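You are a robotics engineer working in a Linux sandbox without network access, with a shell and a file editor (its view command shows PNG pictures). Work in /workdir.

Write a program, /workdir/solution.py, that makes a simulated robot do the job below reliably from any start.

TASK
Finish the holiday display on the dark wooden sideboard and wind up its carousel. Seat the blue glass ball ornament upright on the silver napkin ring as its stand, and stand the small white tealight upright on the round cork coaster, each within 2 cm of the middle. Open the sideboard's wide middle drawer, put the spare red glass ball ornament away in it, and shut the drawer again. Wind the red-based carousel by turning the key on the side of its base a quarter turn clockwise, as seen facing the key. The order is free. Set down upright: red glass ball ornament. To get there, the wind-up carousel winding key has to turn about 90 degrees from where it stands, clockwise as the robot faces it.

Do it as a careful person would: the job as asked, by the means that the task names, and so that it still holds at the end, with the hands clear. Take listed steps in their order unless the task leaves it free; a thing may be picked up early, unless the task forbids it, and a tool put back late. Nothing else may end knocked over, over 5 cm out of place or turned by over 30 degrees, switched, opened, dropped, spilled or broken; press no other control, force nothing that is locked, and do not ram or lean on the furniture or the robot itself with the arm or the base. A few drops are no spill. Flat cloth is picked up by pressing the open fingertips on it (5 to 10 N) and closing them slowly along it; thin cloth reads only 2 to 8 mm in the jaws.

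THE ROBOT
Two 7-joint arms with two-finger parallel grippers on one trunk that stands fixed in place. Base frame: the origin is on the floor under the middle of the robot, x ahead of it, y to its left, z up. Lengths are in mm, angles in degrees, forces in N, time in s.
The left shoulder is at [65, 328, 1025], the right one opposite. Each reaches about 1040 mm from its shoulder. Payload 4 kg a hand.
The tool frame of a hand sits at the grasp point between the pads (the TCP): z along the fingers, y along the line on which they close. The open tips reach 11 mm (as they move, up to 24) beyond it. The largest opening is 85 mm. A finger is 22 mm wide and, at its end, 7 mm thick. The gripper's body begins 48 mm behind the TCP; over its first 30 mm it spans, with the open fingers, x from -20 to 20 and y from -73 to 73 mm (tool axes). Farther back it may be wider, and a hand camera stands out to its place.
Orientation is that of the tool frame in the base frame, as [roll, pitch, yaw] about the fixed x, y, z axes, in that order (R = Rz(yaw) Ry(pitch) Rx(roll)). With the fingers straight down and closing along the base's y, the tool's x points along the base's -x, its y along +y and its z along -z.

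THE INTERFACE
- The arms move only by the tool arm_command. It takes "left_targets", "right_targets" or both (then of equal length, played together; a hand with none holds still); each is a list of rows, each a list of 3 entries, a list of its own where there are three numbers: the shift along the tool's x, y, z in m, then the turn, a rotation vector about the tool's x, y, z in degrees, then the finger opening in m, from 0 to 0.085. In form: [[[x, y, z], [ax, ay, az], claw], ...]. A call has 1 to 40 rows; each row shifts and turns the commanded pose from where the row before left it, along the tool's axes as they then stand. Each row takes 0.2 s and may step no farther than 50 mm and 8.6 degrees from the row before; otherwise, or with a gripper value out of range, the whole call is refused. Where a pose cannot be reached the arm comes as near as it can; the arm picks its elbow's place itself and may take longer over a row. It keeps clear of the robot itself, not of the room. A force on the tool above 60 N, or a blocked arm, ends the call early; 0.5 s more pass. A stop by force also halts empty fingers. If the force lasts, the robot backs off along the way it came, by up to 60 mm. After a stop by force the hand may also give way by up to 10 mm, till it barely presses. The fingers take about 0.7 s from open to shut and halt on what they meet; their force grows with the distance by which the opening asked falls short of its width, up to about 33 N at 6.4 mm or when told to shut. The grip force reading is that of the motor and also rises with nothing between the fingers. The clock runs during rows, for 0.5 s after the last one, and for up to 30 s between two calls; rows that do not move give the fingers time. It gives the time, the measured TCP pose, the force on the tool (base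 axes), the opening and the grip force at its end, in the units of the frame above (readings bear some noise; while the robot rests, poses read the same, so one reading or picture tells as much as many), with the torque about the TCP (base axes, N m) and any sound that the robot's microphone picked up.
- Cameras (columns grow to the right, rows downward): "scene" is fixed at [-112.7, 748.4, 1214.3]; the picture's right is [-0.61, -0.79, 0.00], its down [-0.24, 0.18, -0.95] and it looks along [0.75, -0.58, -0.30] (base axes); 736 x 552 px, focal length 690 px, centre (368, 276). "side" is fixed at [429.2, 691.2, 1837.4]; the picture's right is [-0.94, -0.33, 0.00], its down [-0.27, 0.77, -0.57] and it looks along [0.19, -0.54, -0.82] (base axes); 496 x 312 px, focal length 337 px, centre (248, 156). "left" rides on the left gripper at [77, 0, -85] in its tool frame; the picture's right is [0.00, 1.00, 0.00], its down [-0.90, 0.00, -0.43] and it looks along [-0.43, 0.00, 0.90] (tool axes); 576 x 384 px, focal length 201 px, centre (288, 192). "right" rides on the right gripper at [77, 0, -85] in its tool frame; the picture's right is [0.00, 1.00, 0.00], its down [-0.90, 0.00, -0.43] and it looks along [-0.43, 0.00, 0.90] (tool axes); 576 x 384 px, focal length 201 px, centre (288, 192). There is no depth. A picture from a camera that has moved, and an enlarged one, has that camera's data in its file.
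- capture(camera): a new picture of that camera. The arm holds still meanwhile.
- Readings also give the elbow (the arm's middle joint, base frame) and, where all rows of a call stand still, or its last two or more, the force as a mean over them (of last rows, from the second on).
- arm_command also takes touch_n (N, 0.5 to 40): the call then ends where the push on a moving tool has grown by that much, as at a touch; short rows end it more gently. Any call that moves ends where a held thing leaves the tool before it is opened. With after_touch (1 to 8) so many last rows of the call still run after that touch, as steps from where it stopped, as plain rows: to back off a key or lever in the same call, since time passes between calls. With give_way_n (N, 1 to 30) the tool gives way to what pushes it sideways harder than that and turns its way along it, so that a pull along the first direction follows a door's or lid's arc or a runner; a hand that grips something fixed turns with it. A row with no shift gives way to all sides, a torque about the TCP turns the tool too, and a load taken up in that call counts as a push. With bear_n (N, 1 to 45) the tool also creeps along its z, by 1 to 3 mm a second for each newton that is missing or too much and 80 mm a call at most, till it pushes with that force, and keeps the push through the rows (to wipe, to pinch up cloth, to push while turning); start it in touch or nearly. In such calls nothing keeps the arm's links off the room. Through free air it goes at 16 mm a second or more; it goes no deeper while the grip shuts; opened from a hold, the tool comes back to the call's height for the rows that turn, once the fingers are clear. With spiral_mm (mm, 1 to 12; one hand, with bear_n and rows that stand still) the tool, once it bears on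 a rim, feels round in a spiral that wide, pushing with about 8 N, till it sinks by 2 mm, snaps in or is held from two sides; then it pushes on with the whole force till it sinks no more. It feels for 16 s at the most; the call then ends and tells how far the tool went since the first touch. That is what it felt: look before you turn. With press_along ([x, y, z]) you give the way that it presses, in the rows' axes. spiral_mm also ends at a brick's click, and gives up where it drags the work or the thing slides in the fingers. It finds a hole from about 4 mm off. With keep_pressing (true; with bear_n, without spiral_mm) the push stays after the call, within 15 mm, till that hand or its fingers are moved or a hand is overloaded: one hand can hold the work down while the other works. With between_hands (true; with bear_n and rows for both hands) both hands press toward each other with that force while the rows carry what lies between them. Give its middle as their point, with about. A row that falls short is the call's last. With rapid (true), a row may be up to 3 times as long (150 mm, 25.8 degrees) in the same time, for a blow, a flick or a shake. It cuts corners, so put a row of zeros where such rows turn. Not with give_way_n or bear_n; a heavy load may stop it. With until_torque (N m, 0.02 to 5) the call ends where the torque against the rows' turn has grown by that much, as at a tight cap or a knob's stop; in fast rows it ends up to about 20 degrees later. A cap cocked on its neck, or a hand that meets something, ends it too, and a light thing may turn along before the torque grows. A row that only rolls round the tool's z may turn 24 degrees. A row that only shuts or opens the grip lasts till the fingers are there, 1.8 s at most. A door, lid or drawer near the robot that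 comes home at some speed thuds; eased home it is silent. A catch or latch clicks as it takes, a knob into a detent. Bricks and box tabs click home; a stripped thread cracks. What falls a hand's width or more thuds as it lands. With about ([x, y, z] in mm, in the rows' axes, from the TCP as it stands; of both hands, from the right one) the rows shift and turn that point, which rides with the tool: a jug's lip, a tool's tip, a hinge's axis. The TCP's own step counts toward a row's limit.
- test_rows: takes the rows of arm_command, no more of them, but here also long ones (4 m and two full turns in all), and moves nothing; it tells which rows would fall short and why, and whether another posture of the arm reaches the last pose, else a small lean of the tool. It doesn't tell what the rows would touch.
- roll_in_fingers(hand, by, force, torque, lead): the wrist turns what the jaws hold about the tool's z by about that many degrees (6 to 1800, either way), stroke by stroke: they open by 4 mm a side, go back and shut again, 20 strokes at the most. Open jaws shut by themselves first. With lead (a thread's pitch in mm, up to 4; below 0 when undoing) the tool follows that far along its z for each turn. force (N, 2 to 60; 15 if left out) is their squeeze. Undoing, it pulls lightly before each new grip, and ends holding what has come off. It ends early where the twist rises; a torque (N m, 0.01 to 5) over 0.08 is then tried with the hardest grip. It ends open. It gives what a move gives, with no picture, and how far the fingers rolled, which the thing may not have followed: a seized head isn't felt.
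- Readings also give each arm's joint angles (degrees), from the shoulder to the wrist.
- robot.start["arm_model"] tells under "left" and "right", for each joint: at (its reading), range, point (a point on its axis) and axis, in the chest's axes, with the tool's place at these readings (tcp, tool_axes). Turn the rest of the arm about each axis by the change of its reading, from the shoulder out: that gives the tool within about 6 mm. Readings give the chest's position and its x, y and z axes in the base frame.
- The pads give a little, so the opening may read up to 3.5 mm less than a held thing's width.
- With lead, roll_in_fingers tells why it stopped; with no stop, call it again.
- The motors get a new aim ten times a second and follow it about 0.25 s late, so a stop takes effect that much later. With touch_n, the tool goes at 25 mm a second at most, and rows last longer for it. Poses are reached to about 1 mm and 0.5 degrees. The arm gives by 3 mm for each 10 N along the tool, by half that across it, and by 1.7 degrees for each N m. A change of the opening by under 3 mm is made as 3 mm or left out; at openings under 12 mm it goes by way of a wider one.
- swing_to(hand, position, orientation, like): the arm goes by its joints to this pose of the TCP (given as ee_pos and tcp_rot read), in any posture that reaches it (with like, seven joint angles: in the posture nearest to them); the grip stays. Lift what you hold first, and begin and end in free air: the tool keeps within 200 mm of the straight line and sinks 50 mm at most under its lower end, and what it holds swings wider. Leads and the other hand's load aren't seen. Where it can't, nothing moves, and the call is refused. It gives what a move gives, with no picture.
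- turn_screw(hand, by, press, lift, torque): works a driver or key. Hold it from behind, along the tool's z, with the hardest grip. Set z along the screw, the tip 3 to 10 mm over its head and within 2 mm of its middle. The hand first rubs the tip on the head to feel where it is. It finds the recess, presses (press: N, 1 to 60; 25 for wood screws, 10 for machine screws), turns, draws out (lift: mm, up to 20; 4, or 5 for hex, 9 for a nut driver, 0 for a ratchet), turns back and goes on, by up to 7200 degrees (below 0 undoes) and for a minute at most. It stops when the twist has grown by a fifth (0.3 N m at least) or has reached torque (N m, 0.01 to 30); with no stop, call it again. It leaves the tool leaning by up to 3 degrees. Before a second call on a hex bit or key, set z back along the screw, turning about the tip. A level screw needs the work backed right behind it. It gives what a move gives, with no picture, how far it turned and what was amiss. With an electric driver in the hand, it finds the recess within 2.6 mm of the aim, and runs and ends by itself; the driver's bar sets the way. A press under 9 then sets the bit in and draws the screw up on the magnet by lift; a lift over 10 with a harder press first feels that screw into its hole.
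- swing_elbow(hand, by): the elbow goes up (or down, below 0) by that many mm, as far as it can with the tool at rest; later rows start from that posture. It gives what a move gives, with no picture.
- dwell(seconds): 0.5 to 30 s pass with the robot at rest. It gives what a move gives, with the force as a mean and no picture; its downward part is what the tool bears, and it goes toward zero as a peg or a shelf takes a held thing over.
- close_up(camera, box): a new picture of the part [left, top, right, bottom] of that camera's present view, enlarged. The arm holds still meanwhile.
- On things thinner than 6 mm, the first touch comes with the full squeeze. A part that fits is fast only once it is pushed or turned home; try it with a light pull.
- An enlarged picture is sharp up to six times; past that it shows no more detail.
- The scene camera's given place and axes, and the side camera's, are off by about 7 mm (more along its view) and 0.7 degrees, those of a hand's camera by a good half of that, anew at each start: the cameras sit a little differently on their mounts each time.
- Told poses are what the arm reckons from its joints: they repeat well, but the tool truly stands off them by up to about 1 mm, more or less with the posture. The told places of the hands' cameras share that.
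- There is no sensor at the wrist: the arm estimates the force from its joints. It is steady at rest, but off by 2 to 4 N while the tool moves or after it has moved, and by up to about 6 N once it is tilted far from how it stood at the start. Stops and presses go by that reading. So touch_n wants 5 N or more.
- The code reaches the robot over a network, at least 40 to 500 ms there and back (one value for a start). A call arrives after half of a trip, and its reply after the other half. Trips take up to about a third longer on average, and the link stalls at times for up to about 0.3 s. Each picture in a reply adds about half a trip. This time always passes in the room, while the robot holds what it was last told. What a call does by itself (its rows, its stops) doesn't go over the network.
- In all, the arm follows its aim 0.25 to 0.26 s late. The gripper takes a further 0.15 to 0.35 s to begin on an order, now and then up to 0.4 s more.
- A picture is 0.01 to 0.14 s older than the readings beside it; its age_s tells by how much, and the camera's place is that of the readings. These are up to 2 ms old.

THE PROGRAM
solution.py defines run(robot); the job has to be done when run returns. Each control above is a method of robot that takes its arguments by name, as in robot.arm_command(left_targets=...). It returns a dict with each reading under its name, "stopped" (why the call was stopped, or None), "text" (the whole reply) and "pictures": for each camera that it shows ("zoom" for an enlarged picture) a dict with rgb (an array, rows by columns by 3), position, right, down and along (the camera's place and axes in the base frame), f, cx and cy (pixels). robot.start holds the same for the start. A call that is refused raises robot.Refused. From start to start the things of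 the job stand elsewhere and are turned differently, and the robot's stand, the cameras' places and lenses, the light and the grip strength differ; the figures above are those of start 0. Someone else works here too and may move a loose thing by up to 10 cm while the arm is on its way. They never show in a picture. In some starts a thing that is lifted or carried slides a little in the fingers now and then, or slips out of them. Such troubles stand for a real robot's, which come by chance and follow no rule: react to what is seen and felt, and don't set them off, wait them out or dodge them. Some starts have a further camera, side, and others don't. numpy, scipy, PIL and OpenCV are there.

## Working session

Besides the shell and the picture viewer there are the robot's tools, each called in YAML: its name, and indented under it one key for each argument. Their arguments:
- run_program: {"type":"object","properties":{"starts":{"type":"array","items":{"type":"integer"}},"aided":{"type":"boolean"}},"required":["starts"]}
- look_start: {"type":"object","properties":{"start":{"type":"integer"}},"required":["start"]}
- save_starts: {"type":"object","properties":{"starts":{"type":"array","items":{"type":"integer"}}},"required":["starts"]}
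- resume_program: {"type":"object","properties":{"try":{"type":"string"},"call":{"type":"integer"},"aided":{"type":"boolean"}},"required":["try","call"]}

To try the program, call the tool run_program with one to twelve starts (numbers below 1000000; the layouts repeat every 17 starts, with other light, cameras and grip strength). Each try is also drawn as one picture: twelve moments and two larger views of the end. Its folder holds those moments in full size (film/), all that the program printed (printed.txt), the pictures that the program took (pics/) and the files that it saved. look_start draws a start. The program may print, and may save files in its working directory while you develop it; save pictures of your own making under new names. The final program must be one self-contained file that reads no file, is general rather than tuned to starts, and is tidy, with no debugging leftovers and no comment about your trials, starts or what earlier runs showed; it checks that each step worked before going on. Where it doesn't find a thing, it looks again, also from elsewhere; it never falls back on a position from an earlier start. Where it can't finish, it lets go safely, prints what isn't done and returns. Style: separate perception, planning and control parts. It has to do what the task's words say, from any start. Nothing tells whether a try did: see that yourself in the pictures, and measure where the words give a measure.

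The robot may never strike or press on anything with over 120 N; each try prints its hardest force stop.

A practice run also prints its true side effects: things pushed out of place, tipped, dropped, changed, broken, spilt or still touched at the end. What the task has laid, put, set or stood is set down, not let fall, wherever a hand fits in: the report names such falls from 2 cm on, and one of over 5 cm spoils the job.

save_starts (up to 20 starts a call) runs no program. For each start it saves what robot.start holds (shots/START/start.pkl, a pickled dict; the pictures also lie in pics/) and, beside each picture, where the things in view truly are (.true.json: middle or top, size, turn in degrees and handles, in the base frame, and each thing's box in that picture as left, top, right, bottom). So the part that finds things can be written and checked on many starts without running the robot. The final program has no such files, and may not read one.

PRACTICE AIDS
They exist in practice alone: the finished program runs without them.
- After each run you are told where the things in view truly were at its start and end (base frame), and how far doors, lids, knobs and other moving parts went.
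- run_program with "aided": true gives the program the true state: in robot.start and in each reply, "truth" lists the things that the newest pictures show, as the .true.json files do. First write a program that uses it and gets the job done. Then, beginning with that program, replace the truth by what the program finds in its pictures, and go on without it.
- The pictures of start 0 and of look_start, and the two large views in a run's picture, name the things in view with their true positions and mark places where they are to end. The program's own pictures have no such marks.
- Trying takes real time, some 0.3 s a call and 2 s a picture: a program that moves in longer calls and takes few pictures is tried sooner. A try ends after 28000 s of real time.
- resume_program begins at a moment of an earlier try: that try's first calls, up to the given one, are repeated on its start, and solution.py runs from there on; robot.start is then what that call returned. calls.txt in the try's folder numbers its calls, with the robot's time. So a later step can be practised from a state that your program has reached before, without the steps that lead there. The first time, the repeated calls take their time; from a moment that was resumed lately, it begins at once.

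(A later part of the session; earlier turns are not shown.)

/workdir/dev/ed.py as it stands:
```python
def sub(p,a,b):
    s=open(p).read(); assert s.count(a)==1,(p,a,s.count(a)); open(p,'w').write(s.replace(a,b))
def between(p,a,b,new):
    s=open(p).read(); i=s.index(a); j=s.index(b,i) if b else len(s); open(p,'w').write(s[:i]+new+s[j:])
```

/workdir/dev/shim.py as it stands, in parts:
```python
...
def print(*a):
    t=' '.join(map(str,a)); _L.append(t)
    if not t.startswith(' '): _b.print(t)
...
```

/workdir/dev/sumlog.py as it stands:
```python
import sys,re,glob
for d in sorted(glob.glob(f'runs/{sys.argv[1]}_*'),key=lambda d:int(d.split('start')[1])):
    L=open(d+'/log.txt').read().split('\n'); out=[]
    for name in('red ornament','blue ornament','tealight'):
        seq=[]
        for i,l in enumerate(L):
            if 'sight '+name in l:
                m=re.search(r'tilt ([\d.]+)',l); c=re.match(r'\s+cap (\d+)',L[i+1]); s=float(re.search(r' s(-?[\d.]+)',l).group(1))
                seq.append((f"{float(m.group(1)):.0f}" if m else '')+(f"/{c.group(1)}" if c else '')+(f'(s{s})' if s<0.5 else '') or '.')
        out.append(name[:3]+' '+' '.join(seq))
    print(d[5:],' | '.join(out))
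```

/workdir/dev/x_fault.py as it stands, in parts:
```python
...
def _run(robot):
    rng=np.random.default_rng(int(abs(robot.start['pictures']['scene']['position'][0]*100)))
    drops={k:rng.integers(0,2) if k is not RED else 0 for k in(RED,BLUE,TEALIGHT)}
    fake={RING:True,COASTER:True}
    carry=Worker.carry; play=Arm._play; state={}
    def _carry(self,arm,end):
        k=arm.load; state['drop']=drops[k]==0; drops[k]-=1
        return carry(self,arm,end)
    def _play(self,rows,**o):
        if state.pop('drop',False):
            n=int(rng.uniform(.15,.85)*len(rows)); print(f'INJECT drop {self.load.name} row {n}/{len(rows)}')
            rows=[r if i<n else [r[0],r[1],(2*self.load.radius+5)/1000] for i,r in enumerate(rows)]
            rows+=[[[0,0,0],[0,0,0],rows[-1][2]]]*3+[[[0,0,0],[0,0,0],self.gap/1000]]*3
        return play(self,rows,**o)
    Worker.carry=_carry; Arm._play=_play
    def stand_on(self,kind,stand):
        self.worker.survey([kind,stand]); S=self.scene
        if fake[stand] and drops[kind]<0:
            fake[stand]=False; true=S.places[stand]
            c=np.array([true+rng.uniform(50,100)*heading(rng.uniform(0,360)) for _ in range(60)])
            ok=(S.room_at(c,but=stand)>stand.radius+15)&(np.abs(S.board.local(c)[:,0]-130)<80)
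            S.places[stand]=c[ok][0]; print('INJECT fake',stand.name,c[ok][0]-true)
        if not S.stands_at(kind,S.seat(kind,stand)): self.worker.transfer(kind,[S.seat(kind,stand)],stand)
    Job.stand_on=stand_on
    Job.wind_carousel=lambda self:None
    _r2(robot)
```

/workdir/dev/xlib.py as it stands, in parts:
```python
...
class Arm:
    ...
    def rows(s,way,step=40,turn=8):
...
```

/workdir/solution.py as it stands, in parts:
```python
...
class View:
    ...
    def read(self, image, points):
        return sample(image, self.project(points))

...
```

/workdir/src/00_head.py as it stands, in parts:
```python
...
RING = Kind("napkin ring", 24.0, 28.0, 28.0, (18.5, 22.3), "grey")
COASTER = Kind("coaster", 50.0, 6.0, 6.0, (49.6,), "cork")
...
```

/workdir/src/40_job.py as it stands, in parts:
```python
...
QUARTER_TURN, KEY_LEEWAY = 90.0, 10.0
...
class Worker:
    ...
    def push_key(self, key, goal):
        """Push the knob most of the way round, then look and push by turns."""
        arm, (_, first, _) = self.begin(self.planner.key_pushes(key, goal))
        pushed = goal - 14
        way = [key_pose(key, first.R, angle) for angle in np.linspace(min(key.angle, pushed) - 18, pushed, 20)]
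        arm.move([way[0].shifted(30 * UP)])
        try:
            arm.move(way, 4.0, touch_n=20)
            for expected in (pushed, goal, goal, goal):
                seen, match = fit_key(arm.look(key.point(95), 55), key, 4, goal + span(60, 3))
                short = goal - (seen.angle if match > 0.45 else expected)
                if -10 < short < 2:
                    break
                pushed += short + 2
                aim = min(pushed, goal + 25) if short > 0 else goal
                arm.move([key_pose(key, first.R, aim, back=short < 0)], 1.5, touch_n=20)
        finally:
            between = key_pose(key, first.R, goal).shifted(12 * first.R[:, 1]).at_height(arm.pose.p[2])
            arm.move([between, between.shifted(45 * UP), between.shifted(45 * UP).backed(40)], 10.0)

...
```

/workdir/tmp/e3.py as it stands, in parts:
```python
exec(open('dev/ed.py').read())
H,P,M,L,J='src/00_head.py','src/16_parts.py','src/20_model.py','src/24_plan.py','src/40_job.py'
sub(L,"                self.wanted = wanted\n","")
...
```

```bash
cd /workdir && python3 dev/sumlog.py 015; grep -h "CANNOT\|stopped" runs/015_*/log.txt | grep -v "'touch_n': 5" | cut -c1-230 | head -40; echo; grep -h " key " runs/015_*/log.txt | awk '{print $(NF-5),$(NF-4),$NF}' | paste -sd' ' | fold -w 200
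```

```text
015_start400 red 0/3 0(s0.15) 0(s0.16) 0(s0.17) 0/1 0/2 0/2 0/1 0/2 1/2 0/0 | blu 0/6 0/1 0/4 0/4 0/1 0/1 0/2 0/3 1/3 2/3 2/3 2/3 | tea 0 0(s0.49) 0 0 0 0 0 0 0 0 0 0
015_start401 red 0/2 0(s0.21) 0(s0.16) 0(s0.17) 0/1 0(s0.19) 0(s0.13) 0(s0.13) 0(s0.07) 0(s0.1) 0/4 0/2 0/3 0/3 0/2 2/2 0/2 | blu 0/1 0/3 0/1 0/2 0/1 0/3 0/3 0/3 0/3 1/2 2/4 2/3 2/3 | tea 0 0 0 0 0 0 0 0 0 0 0 0 0
015_start402 red 0/4 0(s0.15) 0(s0.19) 0(s0.1) 0/0 0/2 0/1 0/2 0/3 1/1 0/1 | blu 0/1 0/2 0/2 0/1 0/3 0/3 0/3 0/4 1/4 1/3 1/0 1/3 | tea 0 0 0 0 0 0 0 0 0 0 0 0
015_start405 red 0/2 0(s0.17) 0(s0.14) 0(s0.05) 0/1 0/2 0/2 0/3 0/2 0/1 0/2 | blu 0/2 0/5 0/2 0/5 0/2 0/3 0/3 0/2 2/2 2/3 2/1 2/1 | tea 0 0 0 0 0 0 0 1 0 0 0 0
015_start407 red 0/1 0(s0.17) 0(s0.13) 0(s0.07) 0/2 0/2 0/1 0/1 0/2 4/3 0/1 | blu 0/2 0/2 0/2 0/2 0/1 0/3 0/4 0/2 1/1 1/2 1/4 1/0 | tea 0 0 0 0 0 0 0 1 0 0 0 0
015_start408 red 0/0 0(s0.14) 0(s0.17) 0(s0.15) 0/1 0/0 0/0 0/1 0/1 1/2 0/2 | blu 0/1 0/1 0/5 0/1 0/2 0/2 0/1 0/2 1/2 0/2 0/1 0/1 | tea 0 0 0 0 0 0 0 0 0 0 0 0
015_start409 red 0/3 0(s0.16) 0(s0.16) 0(s0.09) 0/2 0/3 0/2 0/2 0/1 5/6 0/1 | blu 0/1 0/3 0/3 0/0 0/3 0/2 0/2 0/1 1/1 1/4 1/1 1/1 | tea 0 0 0 0 0 0 0 0 0 0 0 0
015_start410 red 0/2 0(s0.14) 0(s0.17) 0(s0.09) 0/1 0/1 0/1 0/1 0/2 2/3 0/1 | blu 0/3 0/2 0/3 0/2 0/2 0/2 0/2 0/2 1/3 1/1 1/1 1/1 | tea 0 0 0 0 0 0 0 1 0 0 0 0
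015_start412 red 0/1 0(s0.16) 0(s0.15) 0(s0.06) 0/1 0/2 0/0 0/1 0/1 6/7 0/3 | blu 0/1 0/2 0/1 0/1 0/2 0/1 0/3 0/2 0/2 0/1 0/1 0/3 | tea 0 0 0 0 0 0 0 1 0 0 0 0
015_start413 red 0/3 0(s0.18) 0(s0.15) 0(s0.12) 0/0 0/3 0/3 0/4 0/3 5/8 0/1 | blu 0/1 0/0 0/2 0/2 0/4 0/5 0/4 0/1 6/7 1/1 1/2 1/4 | tea 0 0 0 0 0 0 0 0 0 0 0 0
015_start415 red 0/1 0(s0.18) 0(s0.15) 0(s0.12) 0/1 0/2 0/2 0/2 0/3 1/3 0/0 | blu 0/0 0/1 0/1 0/2 0/2 0/3 0/2 0/3 0/1 1/2 1/1 1/1 1/1 | tea 0 0 0 0 0(s0.18) 0(s0.1) 0 0 0 0 0 0 0 0 0 0
015_start416 red 0/2 0(s0.18) 0(s0.18) 0(s0.07) 0/1 0/2 0/1 0/2 0/2 1/2 0/2 | blu 0/2 0/2 0/2 0/3 0/2 0/1 0/1 0/2 0/3 1/1 1/2 1/2 | tea 0 0 0 0 0 0 0 0 0 0 0 0
  208 r arm_c rows 14 {'touch_n': 12, 'give_way_n': 10} p[667.2 265.3 759.2] q[ 62  80  12  66 -53 -44 103] F[-0.7 -3.   0.2] g6.4/23.4 stopped in row 14 (right hand): the force on the tool changed by as much as was asked; the com
  210 r arm_c rows 16 {'touch_n': 12, 'give_way_n': 10} p[617.9 271.9 759.6] q[ 67  79  12  72 -57 -48 102] F[ 3.  -1.   2.3] g6.5/40.8 stopped in row 16 (right hand): the force on the tool changed by as much as was asked; the com
  227 r arm_c rows 15 {'touch_n': 12, 'give_way_n': 10} p[718.8 264.  759. ] q[ 57  83  12  58 -52 -39 106] F[-1.2  1.5  4.7] g6.4/23.8 stopped in row 15 (right hand): the force on the tool changed by as much as was asked; the com

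a-2.3 s0.46 0.1) a72.4 s0.46 72.0) a88.5 s0.34 85.9) a85.3 s0.58 85.9) a-1.4 s0.55 0.1) a73.8 s0.51 78.0) a94.3 s0.56 90.7) a92.1 s0.60 90.7) a-0.5 s0.60 0.1) a73.6 s0.70 74.0) a84.3 s0.66 83.9) a89.6
 s0.65 87.8) a90.3 s0.66 87.8) a-1.4 s0.57 0.1) a68.6 s0.60 69.4) a78.0 s0.37 84.7) a87.4 s0.62 84.7) a-1.0 s0.53 0.1) a75.7 s0.62 76.6) a84.5 s0.67 84.2) a89.6 s0.61 87.5) a89.5 s0.64 87.5) a-2.6 s0.
52 0.1) a69.7 s0.47 73.1) a86.3 s0.45 86.3) a86.7 s0.37 86.3) a1.2 s0.56 0.1) a78.7 s0.67 79.0) a90.6 s0.60 89.7) a88.9 s0.63 89.7) a-1.1 s0.57 0.1) a74.9 s0.67 75.2) a83.0 s0.66 81.9) a89.7 s0.61 86.
9) a87.9 s0.37 86.9) a-5.1 s0.48 0.1) a70.7 s0.58 73.6) a89.3 s0.50 89.4) a87.4 s0.59 89.4) a-3.8 s0.55 0.1) a70.6 s0.60 73.4) a86.9 s0.56 88.0) a86.4 s0.63 88.1) a-1.1 s0.54 0.1) a74.4 s0.65 75.1) a8
3.8 s0.62 82.6) a87.7 s0.62 85.4) a87.8 s0.62 85.4) a-3.4 s0.55 0.1) a72.0 s0.57 74.0) a85.2 s0.55 87.4) a86.0 s0.60 87.4)
```

View /workdir/runs/015_start401/film.png

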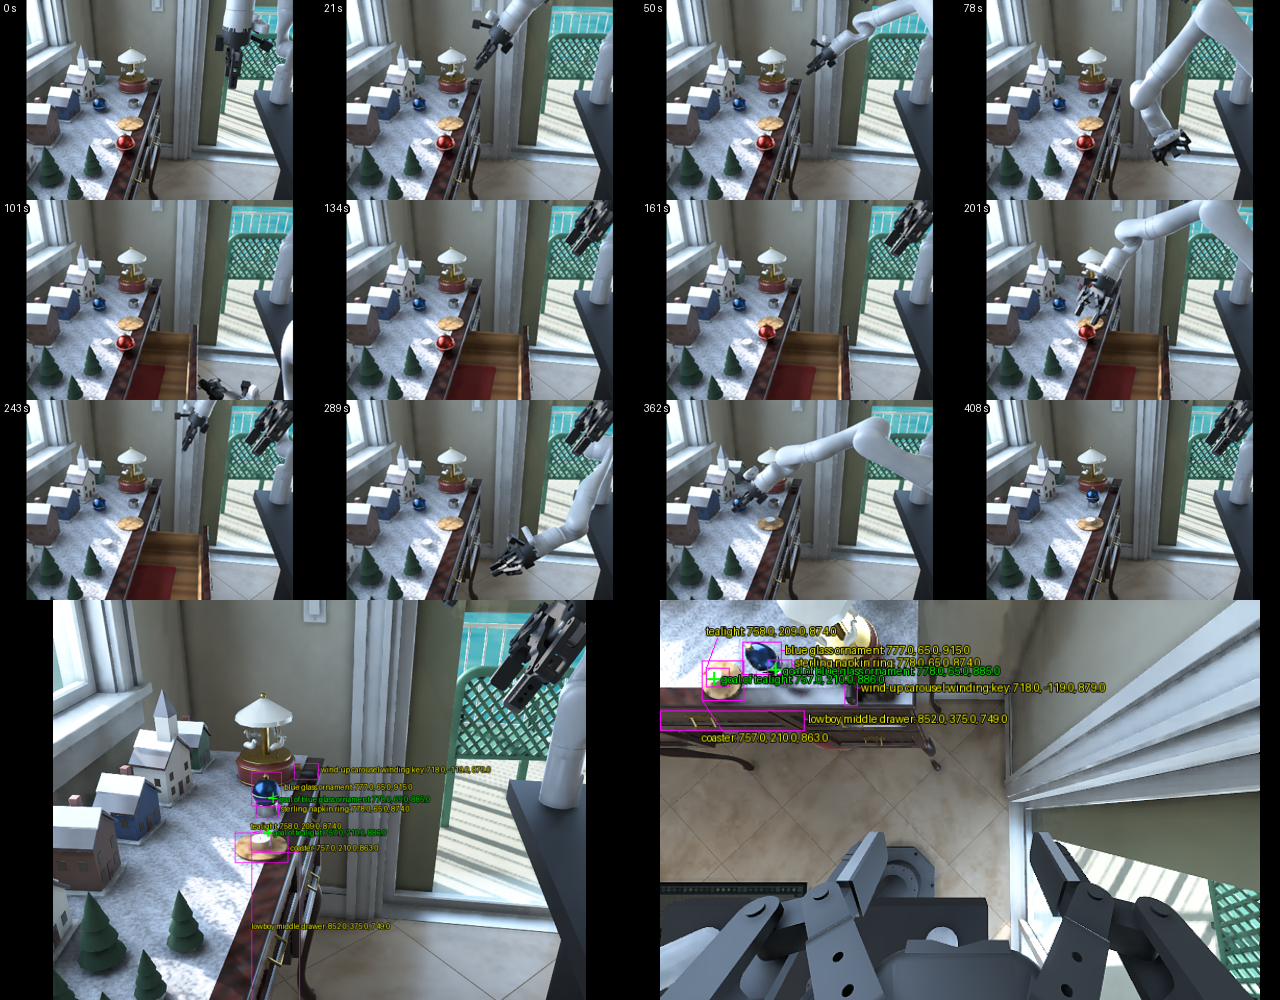

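```bash
cd /workdir && cat > tmp/e4.py <<'E'
exec(open('dev/ed.py').read())
H,P,M,L,J='src/00_head.py','src/16_parts.py','src/20_model.py','src/24_plan.py','src/40_job.py'
sub(J,'''                if -10 < short < 2:
                    break
                pushed += short + 2
''','''                if -KEY_LEEWAY < short < 1:
                    break
                pushed += short + 5
''')
X='dev/x_fault.py'
between(X,"            rows=[r if i<n","        return play(self,rows,**o)","""            z=[0,0,0]; play(self,rows[:n]+[[z,z,(2*self.load.radius+5)/1000]]*3+[[z,z,self.gap/1000]]*3,**o)
            self.reading['stopped']='stopped: injected drop'; return False
""")
sub(X,"rng.uniform(.15,.85)","rng.uniform(.1,1.05)")
sub(X,"fake={RING:True,COASTER:True}","fake={RING:False,COASTER:False}")
E
python3 tmp/e4.py && dev/build.sh && python3 - <<'E'
import ast,re,collections
s=open('/workdir/solution.py').read(); t=ast.parse(s)
names=collections.Counter(re.findall(r'[A-Za-z_]\w*',s))
defs=[n.name for n in ast.walk(t) if isinstance(n,(ast.FunctionDef,ast.ClassDef))]+[n.id for n in ast.walk(t) if isinstance(n,ast.Name) and isinstance(n.ctx,ast.Store)]+[n.attr for n in ast.walk(t) if isinstance(n,ast.Attribute) and isinstance(n.ctx,ast.Store)]+[a.asname or a.name for n in ast.walk(t) if isinstance(n,(ast.Import,ast.ImportFrom)) for a in n.names]
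print([d for d in set(defs) if names[d]<2])
for f in ast.walk(t):
    if isinstance(f,ast.FunctionDef):
        st={n.id for n in ast.walk(f) if isinstance(n,ast.Name) and isinstance(n.ctx,ast.Store)}|{a.arg for a in f.args.args}
        ld={n.id for n in ast.walk(f) if isinstance(n,ast.Name) and isinstance(n.ctx,ast.Load)}
        if st-ld-{'_'}: print(f.name,st-ld-{'_'})
print([(i+1,len(l)) for i,l in enumerate(s.split('\n')) if len(l)>120])
E
grep -h "board" runs/01[235]_*/log.txt | wc -l; for d in runs/01[235]_*; do echo $(grep -m1 board $d/log.txt | tr -d '[]' | awk '{print $2,$3,$6}') $(grep -m1 " pull " $d/log.txt | tr -d '[]' | awk '{print $3,$4}'); done | awk '{printf "%d/%d/%s ", $1-$4,$2-$5,$3}'; dev/build.sh dev/shim.py dev/x_fault.py
```

```text
1650 lines
['run', 'on_level']
_strain {'self'}
let_go {'self'}
[(947, 123)]
36
4/-22/s2.28 2/-20/s2.23 -1/-28/s2.02 4/20/s2.52 -1/-28/s1.97 2/-18/s2.30 -3/-22/s2.10 -2/-25/s1.82 0/-20/s2.53 0/-28/s1.70 -3/-24/s1.97 6/20/s2.21 6/-20/s1.77 4/28/s2.25 -3/-9/s2.17 -3/-23/s1.97 -3/-18/s2.30 11/-18/s2.35 4/16/s2.28 -1/-19/s2.23 5/28/s2.24 -2/-20/s2.07 -13/28/s1.87 19/8/s1.78 -20/-6/s1.79 -2/17/s1.99 -5/-2/s1.98 -1/27/s1.77 4/-18/s1.99 5/-22/s2.23 3/-36/s2.26 10/13/s2.09 -1/11/s2.36 4/-3/s2.33 10/31/s2.15 0/19/s2.06 1738 lines
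```

run_program:
  starts: [301,302,303,308,311,315,403,417]
  aided: true

```text
start 301: the program ran to its end; ended at 711 s after 454 calls; force stops 0; side effects: spare ornament broken; spare ornament was dropped, not set down; picture: runs/016_start301/film.png
truly, at the start (base frame, mm): lowboy middle drawer middle [852.0, 275.0, 749.0], slid to 0.0 (shut 0.0, open 320.0); blue glass ornament middle [856.0, -35.0, 892.0], turned -159.0 degrees; sterling napkin ring middle [759.0, -56.0, 874.0], turned 61.0 degrees; tealight middle [837.0, 115.0, 868.0], turned 100.0 degrees; coaster middle [738.0, 90.0, 863.0], turned 180.0 degrees; red glass ornament middle [851.0, 235.0, 892.0], turned -45.0 degrees; wind-up carousel winding key middle [718.0, -233.0, 892.0], turned to 0.1 degrees (shut 0.0, open 360.0)
truly, at the end (base frame, mm): lowboy middle drawer middle [852.0, 275.0, 749.0], slid to 0.0 (shut 0.0, open 320.0); blue glass ornament middle [-593024.0, 1809.0, -59987.0], turned -167.0 degrees; sterling napkin ring middle [759.0, -57.0, 874.0], turned 61.0 degrees; tealight middle [738.0, 91.0, 874.0], turned 94.0 degrees; coaster middle [738.0, 90.0, 863.0], turned -180.0 degrees; red glass ornament middle [862.0, 147.0, 755.0], turned -103.0 degrees; wind-up carousel winding key middle [718.0, -233.0, 892.0], turned to 0.1 degrees (shut 0.0, open 360.0)
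truly, parts that move: lowboy middle drawer slides from 0 (shut) to 320 (open) mm: 0 at the start, 0 to 240.1 on the way, 0 at the end; wind-up carousel winding key turns from 0 (shut) to 360 (open) degrees: 0.1 at the start, 0.1 to 0.1 on the way, 0.1 at the end; wind-up carousel platform turns from 0 (shut) to 360 (open) degrees: -0 at the start, -0 to -0 on the way, -0 at the end; lowboy upper right drawer slides from 0 (shut) to 320 (open) mm: 0 at the start, 0 to 0 on the way, 0 at the end; lowboy lower right drawer slides from 0 (shut) to 320 (open) mm: 0 at the start, 0 to 0 on the way, 0 at the end; lowboy upper left drawer slides from 0 (shut) to 320 (open) mm: 0 at the start, 0 to 0 on the way, 0 at the end
While trying to put the red ornament into the drawer: the red ornament is no longer where it was seen.
INJECT drop red ornament row 6/30
While trying to put the red ornament into the drawer: the left hand was stopped: injected drop.
INJECT drop tealight row 9/14
While trying to stand the tealight on the coaster: the right hand was stopped: injected drop.
INJECT drop blue ornament row 5/8
While trying to seat the blue ornament on the ring: the right hand was stopped: injected drop.
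While trying to seat the blue ornament on the ring: not found: blue ornament.
While trying to seat the blue ornament on the ring: not found: blue ornament.
While trying to seat the blue ornament on the ring: not found: blue ornament.
While trying to seat the blue ornament on the ring: not found: blue ornament.
While trying to seat the blue ornament on the ring: not found: blue ornament.
While trying to seat the blue ornament on the ring: not found: blue ornament.
While trying to seat the blue ornament on the ring: not found: blue ornament.
Not done: seat the blue ornament on the ring.

start 302: the program ran to its end; ended at 490 s after 278 calls; force stops 0; side effects: bauble tipped; bauble was dropped, not set down; red glass ornament was let fall 15 cm into its place; picture: runs/016_start302/film.png
truly, at the start (base frame, mm): lowboy middle drawer middle [802.0, 325.0, 749.0], slid to 0.0 (shut 0.0, open 320.0); blue glass ornament middle [853.0, 246.0, 892.0], turned 115.0 degrees; sterling napkin ring middle [859.0, 40.0, 874.0], turned -171.0 degrees; tealight middle [694.0, 237.0, 868.0], turned 51.0 degrees; coaster middle [730.0, 128.0, 863.0], turned -20.0 degrees; red glass ornament middle [808.0, 345.0, 892.0], turned 20.0 degrees; wind-up carousel winding key middle [668.0, -183.0, 892.0], turned to 0.1 degrees (shut 0.0, open 360.0); wind-up carousel platform middle [770.0, -170.0, 997.0], turned to -0.0 degrees (shut 0.0, open 360.0)
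truly, at the end (base frame, mm): lowboy middle drawer middle [802.0, 325.0, 749.0], slid to -0.0 (shut 0.0, open 320.0); blue glass ornament middle [860.0, 40.0, 915.0], turned 97.0 degrees; sterling napkin ring middle [860.0, 40.0, 874.0], turned -171.0 degrees; tealight middle [729.0, 128.0, 874.0], turned 40.0 degrees; coaster middle [730.0, 128.0, 863.0], turned -20.0 degrees; red glass ornament middle [880.0, 166.0, 750.0], turned 37.0 degrees; wind-up carousel winding key middle [668.0, -183.0, 892.0], turned to 0.1 degrees (shut 0.0, open 360.0)
truly, parts that move: lowboy middle drawer slides from 0 (shut) to 320 (open) mm: 0 at the start, 0 to 237.1 on the way, -0 at the end; wind-up carousel winding key turns from 0 (shut) to 360 (open) degrees: 0.1 at the start, 0.1 to 0.1 on the way, 0.1 at the end; wind-up carousel platform turns from 0 (shut) to 360 (open) degrees: -0 at the start, -0 to -0 on the way, -0 at the end; lowboy upper right drawer slides from 0 (shut) to 320 (open) mm: 0 at the start, 0 to 0 on the way, 0 at the end; lowboy lower right drawer slides from 0 (shut) to 320 (open) mm: 0 at the start, 0 to 0 on the way, 0 at the end
INJECT drop red ornament row 20/34
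While trying to put the red ornament into the drawer: the left hand was stopped: injected drop.
While trying to put the red ornament into the drawer: no hand can get there.
While trying to put the red ornament into the drawer: no hand can get there.
While trying to put the red ornament into the drawer: no hand can get there.
INJECT drop tealight row 1/5
While trying to stand the tealight on the coaster: the right hand was stopped: injected drop.
INJECT drop blue ornament row 8/15
While trying to seat the blue ornament on the ring: the left hand was stopped: injected drop.
While trying to put the red ornament into the drawer: no hand can get there.
While trying to put the red ornament into the drawer: no hand can get there.
While trying to put the red ornament into the drawer: no hand can get there.
While trying to put the red ornament into the drawer: no hand can get there.
Not done: put the red ornament into the drawer.

start 303: the program ran to its end; ended at 541 s after 263 calls; force stops 0; side effects: none; picture: runs/016_start303/film.png
truly, at the start (base frame, mm): lowboy middle drawer middle [802.0, 325.0, 749.0], slid to 0.0 (shut 0.0, open 320.0); blue glass ornament middle [838.0, 110.0, 892.0], turned 64.0 degrees; sterling napkin ring middle [847.0, 19.0, 874.0], turned 100.0 degrees; tealight middle [682.0, 211.0, 868.0], turned -42.0 degrees; coaster middle [720.0, 87.0, 863.0], turned 67.0 degrees; red glass ornament middle [790.0, 329.0, 892.0], turned -2.0 degrees; wind-up carousel winding key middle [668.0, -183.0, 892.0], turned to 0.1 degrees (shut 0.0, open 360.0); wind-up carousel platform middle [770.0, -170.0, 997.0], turned to -0.0 degrees (shut 0.0, open 360.0); wind-up carousel middle [770.0, -170.0, 887.0], turned -90.0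 degrees
truly, at the end (base frame, mm): lowboy middle drawer middle [802.0, 325.0, 749.0], slid to 0.0 (shut 0.0, open 320.0); blue glass ornament middle [846.0, 19.0, 915.0], turned 73.0 degrees; sterling napkin ring middle [846.0, 19.0, 874.0], turned 100.0 degrees; tealight middle [719.0, 87.0, 874.0], turned -64.0 degrees; coaster middle [720.0, 87.0, 863.0], turned 67.0 degrees; red glass ornament middle [780.0, 472.0, 755.0], turned 129.0 degrees; wind-up carousel winding key middle [668.0, -183.0, 892.0], turned to 0.1 degrees (shut 0.0, open 360.0)
truly, parts that move: lowboy middle drawer slides from 0 (shut) to 320 (open) mm: 0 at the start, 0 to 237.2 on the way, 0 at the end; wind-up carousel winding key turns from 0 (shut) to 360 (open) degrees: 0.1 at the start, 0.1 to 0.1 on the way, 0.1 at the end; wind-up carousel platform turns from 0 (shut) to 360 (open) degrees: -0 at the start, -0 to -0 on the way, -0 at the end; lowboy upper left drawer slides from 0 (shut) to 320 (open) mm: 0 at the start, 0 to 0 on the way, 0 at the end; lowboy upper right drawer slides from 0 (shut) to 320 (open) mm: 0 at the start, 0 to 0 on the way, 0 at the end; lowboy lower right drawer slides from 0 (shut) to 320 (open) mm: 0 at the start, 0 to 0 on the way, 0 at the end
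INJECT drop red ornament row 27/33
While trying to put the red ornament into the drawer: the left hand was stopped: injected drop.
INJECT drop tealight row 3/5
While trying to stand the tealight on the coaster: the right hand was stopped: injected drop.
INJECT drop blue ornament row 1/7
While trying to seat the blue ornament on the ring: the left hand was stopped: injected drop.
The job is done.

start 308: the program ran to its end; ended at 405 s after 220 calls; force stops 0; side effects: none; picture: runs/016_start308/film.png
truly, at the start (base frame, mm): lowboy middle drawer middle [902.0, 275.0, 749.0], slid to 0.0 (shut 0.0, open 320.0); blue glass ornament middle [965.0, -18.0, 892.0], turned -168.0 degrees; sterling napkin ring middle [820.0, -87.0, 874.0], turned 180.0 degrees; tealight middle [878.0, 255.0, 868.0], turned -21.0 degrees; coaster middle [804.0, 52.0, 863.0], turned 139.0 degrees; red glass ornament middle [945.0, 113.0, 892.0], turned -65.0 degrees; wind-up carousel winding key middle [768.0, -233.0, 892.0], turned to 0.1 degrees (shut 0.0, open 360.0)
truly, at the end (base frame, mm): lowboy middle drawer middle [902.0, 275.0, 749.0], slid to 0.0 (shut 0.0, open 320.0); blue glass ornament middle [820.0, -88.0, 915.0], turned -173.0 degrees; sterling napkin ring middle [820.0, -88.0, 874.0], turned 180.0 degrees; tealight middle [803.0, 52.0, 874.0], turned -28.0 degrees; coaster middle [804.0, 52.0, 863.0], turned 139.0 degrees; red glass ornament middle [888.0, 142.0, 755.0], turned -113.0 degrees; wind-up carousel winding key middle [768.0, -233.0, 892.0], turned to 0.1 degrees (shut 0.0, open 360.0)
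truly, parts that move: lowboy middle drawer slides from 0 (shut) to 320 (open) mm: 0 at the start, 0 to 238.3 on the way, 0 at the end; wind-up carousel winding key turns from 0 (shut) to 360 (open) degrees: 0.1 at the start, 0.1 to 0.1 on the way, 0.1 at the end; wind-up carousel platform turns from 0 (shut) to 360 (open) degrees: -0 at the start, -0 to -0 on the way, -0 at the end; lowboy upper right drawer slides from 0 (shut) to 320 (open) mm: 0 at the start, 0 to 0 on the way, 0 at the end; lowboy lower right drawer slides from 0 (shut) to 320 (open) mm: 0 at the start, 0 to 0 on the way, 0 at the end
INJECT drop red ornament row 10/33
While trying to put the red ornament into the drawer: the left hand was stopped: injected drop.
INJECT drop tealight row 5/5
While trying to stand the tealight on the coaster: the left hand was stopped: injected drop.
INJECT drop blue ornament row 6/16
While trying to seat the blue ornament on the ring: the left hand was stopped: injected drop.
The job is done.

start 311: the program ran to its end; ended at 729 s after 519 calls; force stops 0; side effects: bauble tipped; spare ornament tipped; bauble was dropped, not set down; picture: runs/016_start311/film.png
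truly, at the start (base frame, mm): lowboy middle drawer middle [852.0, 275.0, 749.0], slid to 0.0 (shut 0.0, open 320.0); blue glass ornament middle [919.0, 55.0, 892.0], turned 33.0 degrees; sterling napkin ring middle [762.0, -9.0, 874.0], turned 103.0 degrees; tealight middle [751.0, 420.0, 868.0], turned -107.0 degrees; coaster middle [771.0, 104.0, 863.0], turned -45.0 degrees; red glass ornament middle [856.0, 329.0, 892.0], turned 88.0 degrees; wind-up carousel winding key middle [718.0, -233.0, 892.0], turned to 0.1 degrees (shut 0.0, open 360.0)
truly, at the end (base frame, mm): lowboy middle drawer middle [852.0, 275.0, 749.0], slid to 0.0 (shut 0.0, open 320.0); blue glass ornament middle [1029.0, 20.0, 886.0], turned 136.0 degrees; sterling napkin ring middle [762.0, -9.0, 874.0], turned 103.0 degrees; tealight middle [775.0, 107.0, 874.0], turned -100.0 degrees; coaster middle [771.0, 104.0, 863.0], turned -45.0 degrees; red glass ornament middle [1019.0, 409.0, 755.0], turned -106.0 degrees; wind-up carousel winding key middle [718.0, -233.0, 892.0], turned to 0.1 degrees (shut 0.0, open 360.0)
truly, parts that move: lowboy middle drawer slides from 0 (shut) to 320 (open) mm: 0 at the start, 0 to 239.8 on the way, 0 at the end; wind-up carousel winding key turns from 0 (shut) to 360 (open) degrees: 0.1 at the start, 0.1 to 0.1 on the way, 0.1 at the end; wind-up carousel platform turns from 0 (shut) to 360 (open) degrees: -0 at the start, -0 to -0 on the way, -0 at the end; lowboy upper left drawer slides from 0 (shut) to 320 (open) mm: 0 at the start, 0 to 0 on the way, 0 at the end; lowboy upper right drawer slides from 0 (shut) to 320 (open) mm: 0 at the start, 0 to 0 on the way, 0 at the end; lowboy lower right drawer slides from 0 (shut) to 320 (open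) mm: 0 at the start, 0 to 0 on the way, 0 at the end
While trying to put the red ornament into the drawer: the red ornament is no longer where it was seen.
INJECT drop red ornament row 12/24
While trying to put the red ornament into the drawer: the left hand was stopped: injected drop.
While trying to put the red ornament into the drawer: not found: red ornament.
While trying to put the red ornament into the drawer: not found: red ornament.
INJECT drop tealight row 7/7
While trying to stand the tealight on the coaster: the left hand was stopped: injected drop.
INJECT drop blue ornament row 6/8
While trying to seat the blue ornament on the ring: the left hand was stopped: injected drop.
While trying to seat the blue ornament on the ring: no hand can get there.
While trying to seat the blue ornament on the ring: no hand can get there.
While trying to seat the blue ornament on the ring: no hand can get there.
While trying to put the red ornament into the drawer: not found: red ornament.
While trying to put the red ornament into the drawer: not found: red ornament.
While trying to put the red ornament into the drawer: not found: red ornament.
While trying to put the red ornament into the drawer: not found: red ornament.
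While trying to seat the blue ornament on the ring: no hand can get there.
While trying to seat the blue ornament on the ring: no hand can get there.
While trying to seat the blue ornament on the ring: no hand can get there.
While trying to seat the blue ornament on the ring: no hand can get there.
Not done: put the red ornament into the drawer; seat the blue ornament on the ring.

start 315: the program ran to its end; ended at 442 s after 291 calls; force stops 0; side effects: none; picture: runs/016_start315/film.png
truly, at the start (base frame, mm): lowboy middle drawer middle [867.0, -337.0, 749.0], slid to 0.0 (shut 0.0, open 320.0); blue glass ornament middle [692.0, -515.0, 892.0], turned -174.0 degrees; sterling napkin ring middle [607.0, -474.0, 874.0], turned -69.0 degrees; tealight middle [870.0, -255.0, 868.0], turned -160.0 degrees; coaster middle [651.0, -382.0, 863.0], turned 135.0 degrees; red glass ornament middle [822.0, -313.0, 892.0], turned 153.0 degrees; wind-up carousel winding key middle [414.0, -602.0, 892.0], turned to 0.1 degrees (shut 0.0, open 360.0); wind-up carousel platform middle [495.0, -665.0, 997.0], turned to -0.0 degrees (shut 0.0, open 360.0); wind-up carousel middle [495.0, -665.0, 887.0], turned -135.0 degrees
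truly, at the end (base frame, mm): lowboy middle drawer middle [867.0, -337.0, 749.0], slid to 0.0 (shut 0.0, open 320.0); blue glass ornament middle [624.0, -480.0, 915.0], turned 163.0 degrees; sterling napkin ring middle [624.0, -480.0, 874.0], turned -67.0 degrees; tealight middle [652.0, -381.0, 874.0], turned -180.0 degrees; coaster middle [651.0, -382.0, 863.0], turned 135.0 degrees; red glass ornament middle [773.0, -426.0, 755.0], turned -22.0 degrees; wind-up carousel winding key middle [414.0, -602.0, 892.0], turned to 0.1 degrees (shut 0.0, open 360.0); wind-up carousel platform middle [495.0, -665.0, 997.0], turned to -0.0 degrees (shut 0.0, open 360.0)
truly, parts that move: lowboy middle drawer slides from 0 (shut) to 320 (open) mm: 0 at the start, 0 to 234.6 on the way, 0 at the end; wind-up carousel winding key turns from 0 (shut) to 360 (open) degrees: 0.1 at the start, 0.1 to 0.1 on the way, 0.1 at the end; wind-up carousel platform turns from 0 (shut) to 360 (open) degrees: -0 at the start, -0 to -0 on the way, -0 at the end; lowboy upper left drawer slides from 0 (shut) to 320 (open) mm: 0 at the start, 0 to 0 on the way, 0 at the end; lowboy upper right drawer slides from 0 (shut) to 320 (open) mm: 0 at the start, 0 to 0 on the way, 0 at the end; lowboy lower right drawer slides from 0 (shut) to 320 (open) mm: 0 at the start, 0 to 0 on the way, 0 at the end; dining room window sash slides from 0 (shut) to 400 (open) mm: 0 at the start, 0 to 0 on the way, 0 at the end
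INJECT drop red ornament row 27/30
While trying to put the red ornament into the drawer: the right hand was stopped: injected drop.
INJECT drop tealight row 2/12
While trying to stand the tealight on the coaster: the right hand was stopped: injected drop.
INJECT drop blue ornament row 5/7
While trying to seat the blue ornament on the ring: the right hand was stopped: injected drop.
While trying to seat the blue ornament on the ring: the blue ornament is no longer where it was seen.
The job is done.

start 403: the program ran to its end; ended at 649 s after 458 calls; force stops 0; side effects: spare ornament broken; spare ornament was dropped, not set down; picture: runs/016_start403/film.png
truly, at the start (base frame, mm): lowboy middle drawer middle [852.0, 275.0, 749.0], slid to 0.0 (shut 0.0, open 320.0); blue glass ornament middle [856.0, -35.0, 892.0], turned -159.0 degrees; sterling napkin ring middle [759.0, -56.0, 874.0], turned 61.0 degrees; tealight middle [837.0, 115.0, 868.0], turned 100.0 degrees; coaster middle [738.0, 90.0, 863.0], turned 180.0 degrees; red glass ornament middle [851.0, 235.0, 892.0], turned -45.0 degrees; wind-up carousel winding key middle [718.0, -233.0, 892.0], turned to 0.1 degrees (shut 0.0, open 360.0)
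truly, at the end (base frame, mm): lowboy middle drawer middle [852.0, 275.0, 749.0], slid to 0.0 (shut 0.0, open 320.0); blue glass ornament middle [-593019.0, 1803.0, -59977.0], turned 178.0 degrees; sterling napkin ring middle [759.0, -56.0, 874.0], turned 61.0 degrees; tealight middle [738.0, 90.0, 874.0], turned 61.0 degrees; coaster middle [738.0, 90.0, 863.0], turned 180.0 degrees; red glass ornament middle [863.0, 145.0, 755.0], turned -48.0 degrees; wind-up carousel winding key middle [718.0, -233.0, 892.0], turned to 0.1 degrees (shut 0.0, open 360.0)
truly, parts that move: lowboy middle drawer slides from 0 (shut) to 320 (open) mm: 0 at the start, 0 to 239.9 on the way, 0 at the end; wind-up carousel winding key turns from 0 (shut) to 360 (open) degrees: 0.1 at the start, 0.1 to 0.1 on the way, 0.1 at the end; wind-up carousel platform turns from 0 (shut) to 360 (open) degrees: -0 at the start, -0 to -0 on the way, -0 at the end; lowboy upper right drawer slides from 0 (shut) to 320 (open) mm: 0 at the start, 0 to 0 on the way, 0 at the end; lowboy lower right drawer slides from 0 (shut) to 320 (open) mm: 0 at the start, 0 to 0 on the way, 0 at the end; lowboy upper left drawer slides from 0 (shut) to 320 (open) mm: 0 at the start, 0 to 0 on the way, 0 at the end
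While trying to put the red ornament into the drawer: the red ornament is no longer where it was seen.
INJECT drop red ornament row 9/26
While trying to put the red ornament into the drawer: the left hand was stopped: injected drop.
INJECT drop tealight row 2/6
While trying to stand the tealight on the coaster: the right hand was stopped: injected drop.
INJECT drop blue ornament row 5/8
While trying to seat the blue ornament on the ring: the right hand was stopped: injected drop.
While trying to seat the blue ornament on the ring: not found: blue ornament.
While trying to seat the blue ornament on the ring: not found: blue ornament.
While trying to seat the blue ornament on the ring: not found: blue ornament.
While trying to seat the blue ornament on the ring: not found: blue ornament.
While trying to seat the blue ornament on the ring: not found: blue ornament.
While trying to seat the blue ornament on the ring: not found: blue ornament.
While trying to seat the blue ornament on the ring: not found: blue ornament.
Not done: seat the blue ornament on the ring.

start 417: the program ran to its end; ended at 468 s after 273 calls; force stops 0; side effects: bauble tipped; bauble was dropped, not set down; red glass ornament was let fall 14 cm into its place; picture: runs/016_start417/film.png
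truly, at the start (base frame, mm): lowboy middle drawer middle [867.0, -337.0, 749.0], slid to 0.0 (shut 0.0, open 320.0); blue glass ornament middle [692.0, -515.0, 892.0], turned -174.0 degrees; sterling napkin ring middle [607.0, -474.0, 874.0], turned -69.0 degrees; tealight middle [870.0, -255.0, 868.0], turned -160.0 degrees; coaster middle [651.0, -382.0, 863.0], turned 135.0 degrees; red glass ornament middle [822.0, -313.0, 892.0], turned 153.0 degrees; wind-up carousel winding key middle [414.0, -602.0, 892.0], turned to 0.1 degrees (shut 0.0, open 360.0); wind-up carousel platform middle [495.0, -665.0, 997.0], turned to -0.0 degrees (shut 0.0, open 360.0); wind-up carousel middle [495.0, -665.0, 887.0], turned -135.0 degrees; village fir tree middle [904.0, -177.0, 905.0], turned 135.0 degrees
truly, at the end (base frame, mm): lowboy middle drawer middle [867.0, -337.0, 749.0], slid to 0.0 (shut 0.0, open 320.0); blue glass ornament middle [608.0, -475.0, 915.0], turned 169.0 degrees; sterling napkin ring middle [608.0, -475.0, 874.0], turned -69.0 degrees; tealight middle [650.0, -381.0, 874.0], turned 157.0 degrees; coaster middle [651.0, -382.0, 863.0], turned 135.0 degrees; red glass ornament middle [811.0, -278.0, 753.0], turned 143.0 degrees; wind-up carousel winding key middle [414.0, -602.0, 892.0], turned to 0.1 degrees (shut 0.0, open 360.0); wind-up carousel platform middle [495.0, -665.0, 997.0], turned to -0.0 degrees (shut 0.0, open 360.0)
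truly, parts that move: lowboy middle drawer slides from 0 (shut) to 320 (open) mm: 0 at the start, 0 to 240.5 on the way, 0 at the end; wind-up carousel winding key turns from 0 (shut) to 360 (open) degrees: 0.1 at the start, 0.1 to 0.1 on the way, 0.1 at the end; wind-up carousel platform turns from 0 (shut) to 360 (open) degrees: -0 at the start, -0 to -0 on the way, -0 at the end; dining room window sash slides from 0 (shut) to 400 (open) mm: 0 at the start, 0 to 0 on the way, 0 at the end; lowboy upper right drawer slides from 0 (shut) to 320 (open) mm: 0 at the start, 0 to 0 on the way, 0 at the end; lowboy lower right drawer slides from 0 (shut) to 320 (open) mm: 0 at the start, 0 to 0 on the way, 0 at the end
INJECT drop red ornament row 12/29
While trying to put the red ornament into the drawer: the right hand was stopped: injected drop.
While trying to put the red ornament into the drawer: no hand can get there.
While trying to put the red ornament into the drawer: no hand can get there.
While trying to put the red ornament into the drawer: no hand can get there.
INJECT drop tealight row 30/32
While trying to stand the tealight on the coaster: the right hand was stopped: injected drop.
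INJECT drop blue ornament row 1/7
While trying to seat the blue ornament on the ring: the right hand was stopped: injected drop.
While trying to put the red ornament into the drawer: no hand can get there.
While trying to put the red ornament into the drawer: no hand can get there.
While trying to put the red ornament into the drawer: no hand can get there.
While trying to put the red ornament into the drawer: no hand can get there.
Not done: put the red ornament into the drawer.
```

```bash
cd /workdir && for s in 301 403 311; do echo == $s; grep -B9 -m1 "no longer" runs/016_start$s/log.txt | cut -c1-170; done; echo; grep -B12 -m1 "INJECT drop blue" runs/016_start301/log.txt | cut -c1-170
```

```text
== 301
   #20 sight napkin ring [759.2 -54.6 888. ] s0.59 err[0.2 1.4] tilt 0 foot 860.0
   #21 sight tealight [838.9 115.5 875. ] s0.65 err[1.9 0.5] tilt 0 foot 860.0
 PLAN transfers [('l', 3.9), ('l', 4.0), ('l', 4.0), ('l', 4.4)] [ 55.7 -32.1 -76.6] [ 49.2 -41.3 -76.6]
  102 r swing dq 1 p[ 693.   -56.3 1455.4] q[ 14  10  -3  77 -78  14  74] F[ 2.8  2.3 -0.9] g85.0/0.1  
  108 r swing dq 1 p[ 400.1 -380.  1250.5] q[-14 -15   1  89  -8  77  15] F[ 1.8 -0.6  0.4] g85.0/0.1  
  111 l swing dq 3 p[853.9 235.1 968.1] q[ 10  51  25  58 -55  49  59] F[0.1 0.1 0.4] g85.0/0.2  
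  112 l arm_c rows 1  p[853.4 235.5 968. ] q[ 10  51  25  58 -55  48  59] F[-0.1 -0.4  0.1] g77.2/0.1  
   #22 sight red ornament [855.4 239.5 889.5] s0.08 err[-9.6 56.5] tilt 0 foot 860.0
  114 l arm_c rows 2  p[853.1 235.7 988.5] q[ 10  50  26  56 -53  51  57] F[ 0.3 -0.7 -0.4] g77.2/0.0  
While trying to put the red ornament into the drawer: the red ornament is no longer where it was seen.
== 403
   #20 sight napkin ring [758.5 -54.8 888. ] s0.59 err[-0.5  1.2] tilt 0 foot 860.0
   #21 sight tealight [837.4 115.6 875. ] s0.66 err[0.4 0.6] tilt 0 foot 860.0
 PLAN transfers [('l', 3.8), ('l', 4.0), ('l', 4.0), ('l', 4.0)] [ 55.7 -32.1 -76.6] [ 49.2 -41.3 -76.6]
  95 r swing dq 2 p[ 694.2  -56.7 1455.9] q[ 15  10  -2  77 -79  15  75] F[0.9 0.9 2.4] g85.3/0.1  
  99 r swing dq 1 p[ 399.8 -380.4 1250.3] q[-15 -15   1  89  -8  77  15] F[-0.9 -2.3  2.3] g85.3/0.1  
  103 l swing dq 3 p[851.5 235.8 967.8] q[ 10  50  25  59 -55  48  60] F[-0.7  0.7 -0.1] g85.3/0.2  
  104 l arm_c rows 1  p[851.5 236.1 967.9] q[ 10  50  25  59 -55  48  60] F[-0.6  0.8 -0.4] g77.1/0.0  
   #22 sight red ornament [860.4 236.9 889.5] s0.08 err[ 57.4 -10.1] tilt 0 foot 860.0
  106 l arm_c rows 2  p[851.3 235.9 988. ] q[ 10  50  26  57 -54  50  57] F[-0.1  2.  -0.4] g77.1/0.0  
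While trying to put the red ornament into the drawer: the red ornament is no longer where it was seen.
== 311
   #20 sight napkin ring [762.2  -6.3 888. ] s0.64 err[0.2 2.7] tilt 0 foot 860.0
   #21 sight tealight [752.  426.2 875. ] s0.74 err[1.  6.2] tilt 0 foot 860.0
 PLAN transfers [('l', 11.9), ('l', 12.2), ('l', 12.2), ('l', 12.4)] [ 44.5  55.  -70.7] [ 44.5  55.  -70.7]
  94 r swing dq 1 p[ 696.4  -53.3 1459.9] q[ 15  10  -2  76 -78  14  74] F[ 5.6  4.2 -2.3] g85.1/0.0  
  99 r swing dq 1 p[ 399.9 -380.  1249.9] q[-15 -15   1  89  -8  77  15] F[ 2.3  0.4 -0.3] g85.1/0.1  
  106 l swing dq 3 p[856.  332.2 968.4] q[  8  62 -22  36  65  73 -82] F[-0.3 -3.3 -0.8] g85.1/0.0  
  107 l arm_c rows 1  p[855.9 331.9 968.2] q[  8  62 -22  36  64  73 -82] F[ 0.1 -3.7 -0.1] g77.1/0.0  
   #22 sight red ornament [846.7 341.3 889.5] s0.11 err[67.7 -4.7] tilt 0 foot 860.0
  108 l arm_c rows 2  p[855.9 332.1 988.1] q[  9  62 -22  34  64  75 -80] F[-0.5 -3.6  0.2] g77.1/0.1  
While trying to put the red ornament into the drawer: the red ornament is no longer where it was seen.

  377 r arm_c rows 3 {'touch_n': 8} p[857.1 -35.1 955.5] q[  14   56  -24   55 -128  -35  136] F[3.3 1.8 2. ] g77.2/0.1  
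   #85 sight blue ornament [856.7 -34.8 889.5] s0.81 err[0.7 0.2] tilt 0 foot 860.0
     cap 2
  380 r arm_c rows 7 {'touch_n': 8} p[857.1 -35.3 922.6] q[  15   57  -22   57 -126  -31  132] F[ 2.9  2.1 -0.3] g77.2/0.0  
   #86 sight blue ornament [856.8 -35.1 889.5] s0.83 err[ 0.8 -0.1] tilt 0 foot 860.0
     cap 4
  382 r arm_c rows 7 {'touch_n': 8} p[856.8 -34.4 887.3] q[  16   60  -19   59 -123  -28  127] F[ 3.   1.5 -1. ] g77.2/0.0  
   #87 sight blue ornament [856.5 -35.5 889.5] s0.75 err[ 0.5 -0.5] tilt 0 foot 860.0
     cap 3
  384 r arm_c rows 1  p[857.1 -34.8 887.8] q[  16   60  -19   59 -123  -28  127] F[ 3.1  1.4 -0.8] g58.9/7.0  
  388 r arm_c rows 14  p[723.4   5.7 926.1] q[  35   45   -4   80 -118  -32   95] F[2.  0.6 0. ] g58.9/7.1  
   #88 sight napkin ring [759.4 -55.8 888. ] s0.59 err[0.4 0.2] tilt 0 foot 860.0
INJECT drop blue ornament row 5/8
```

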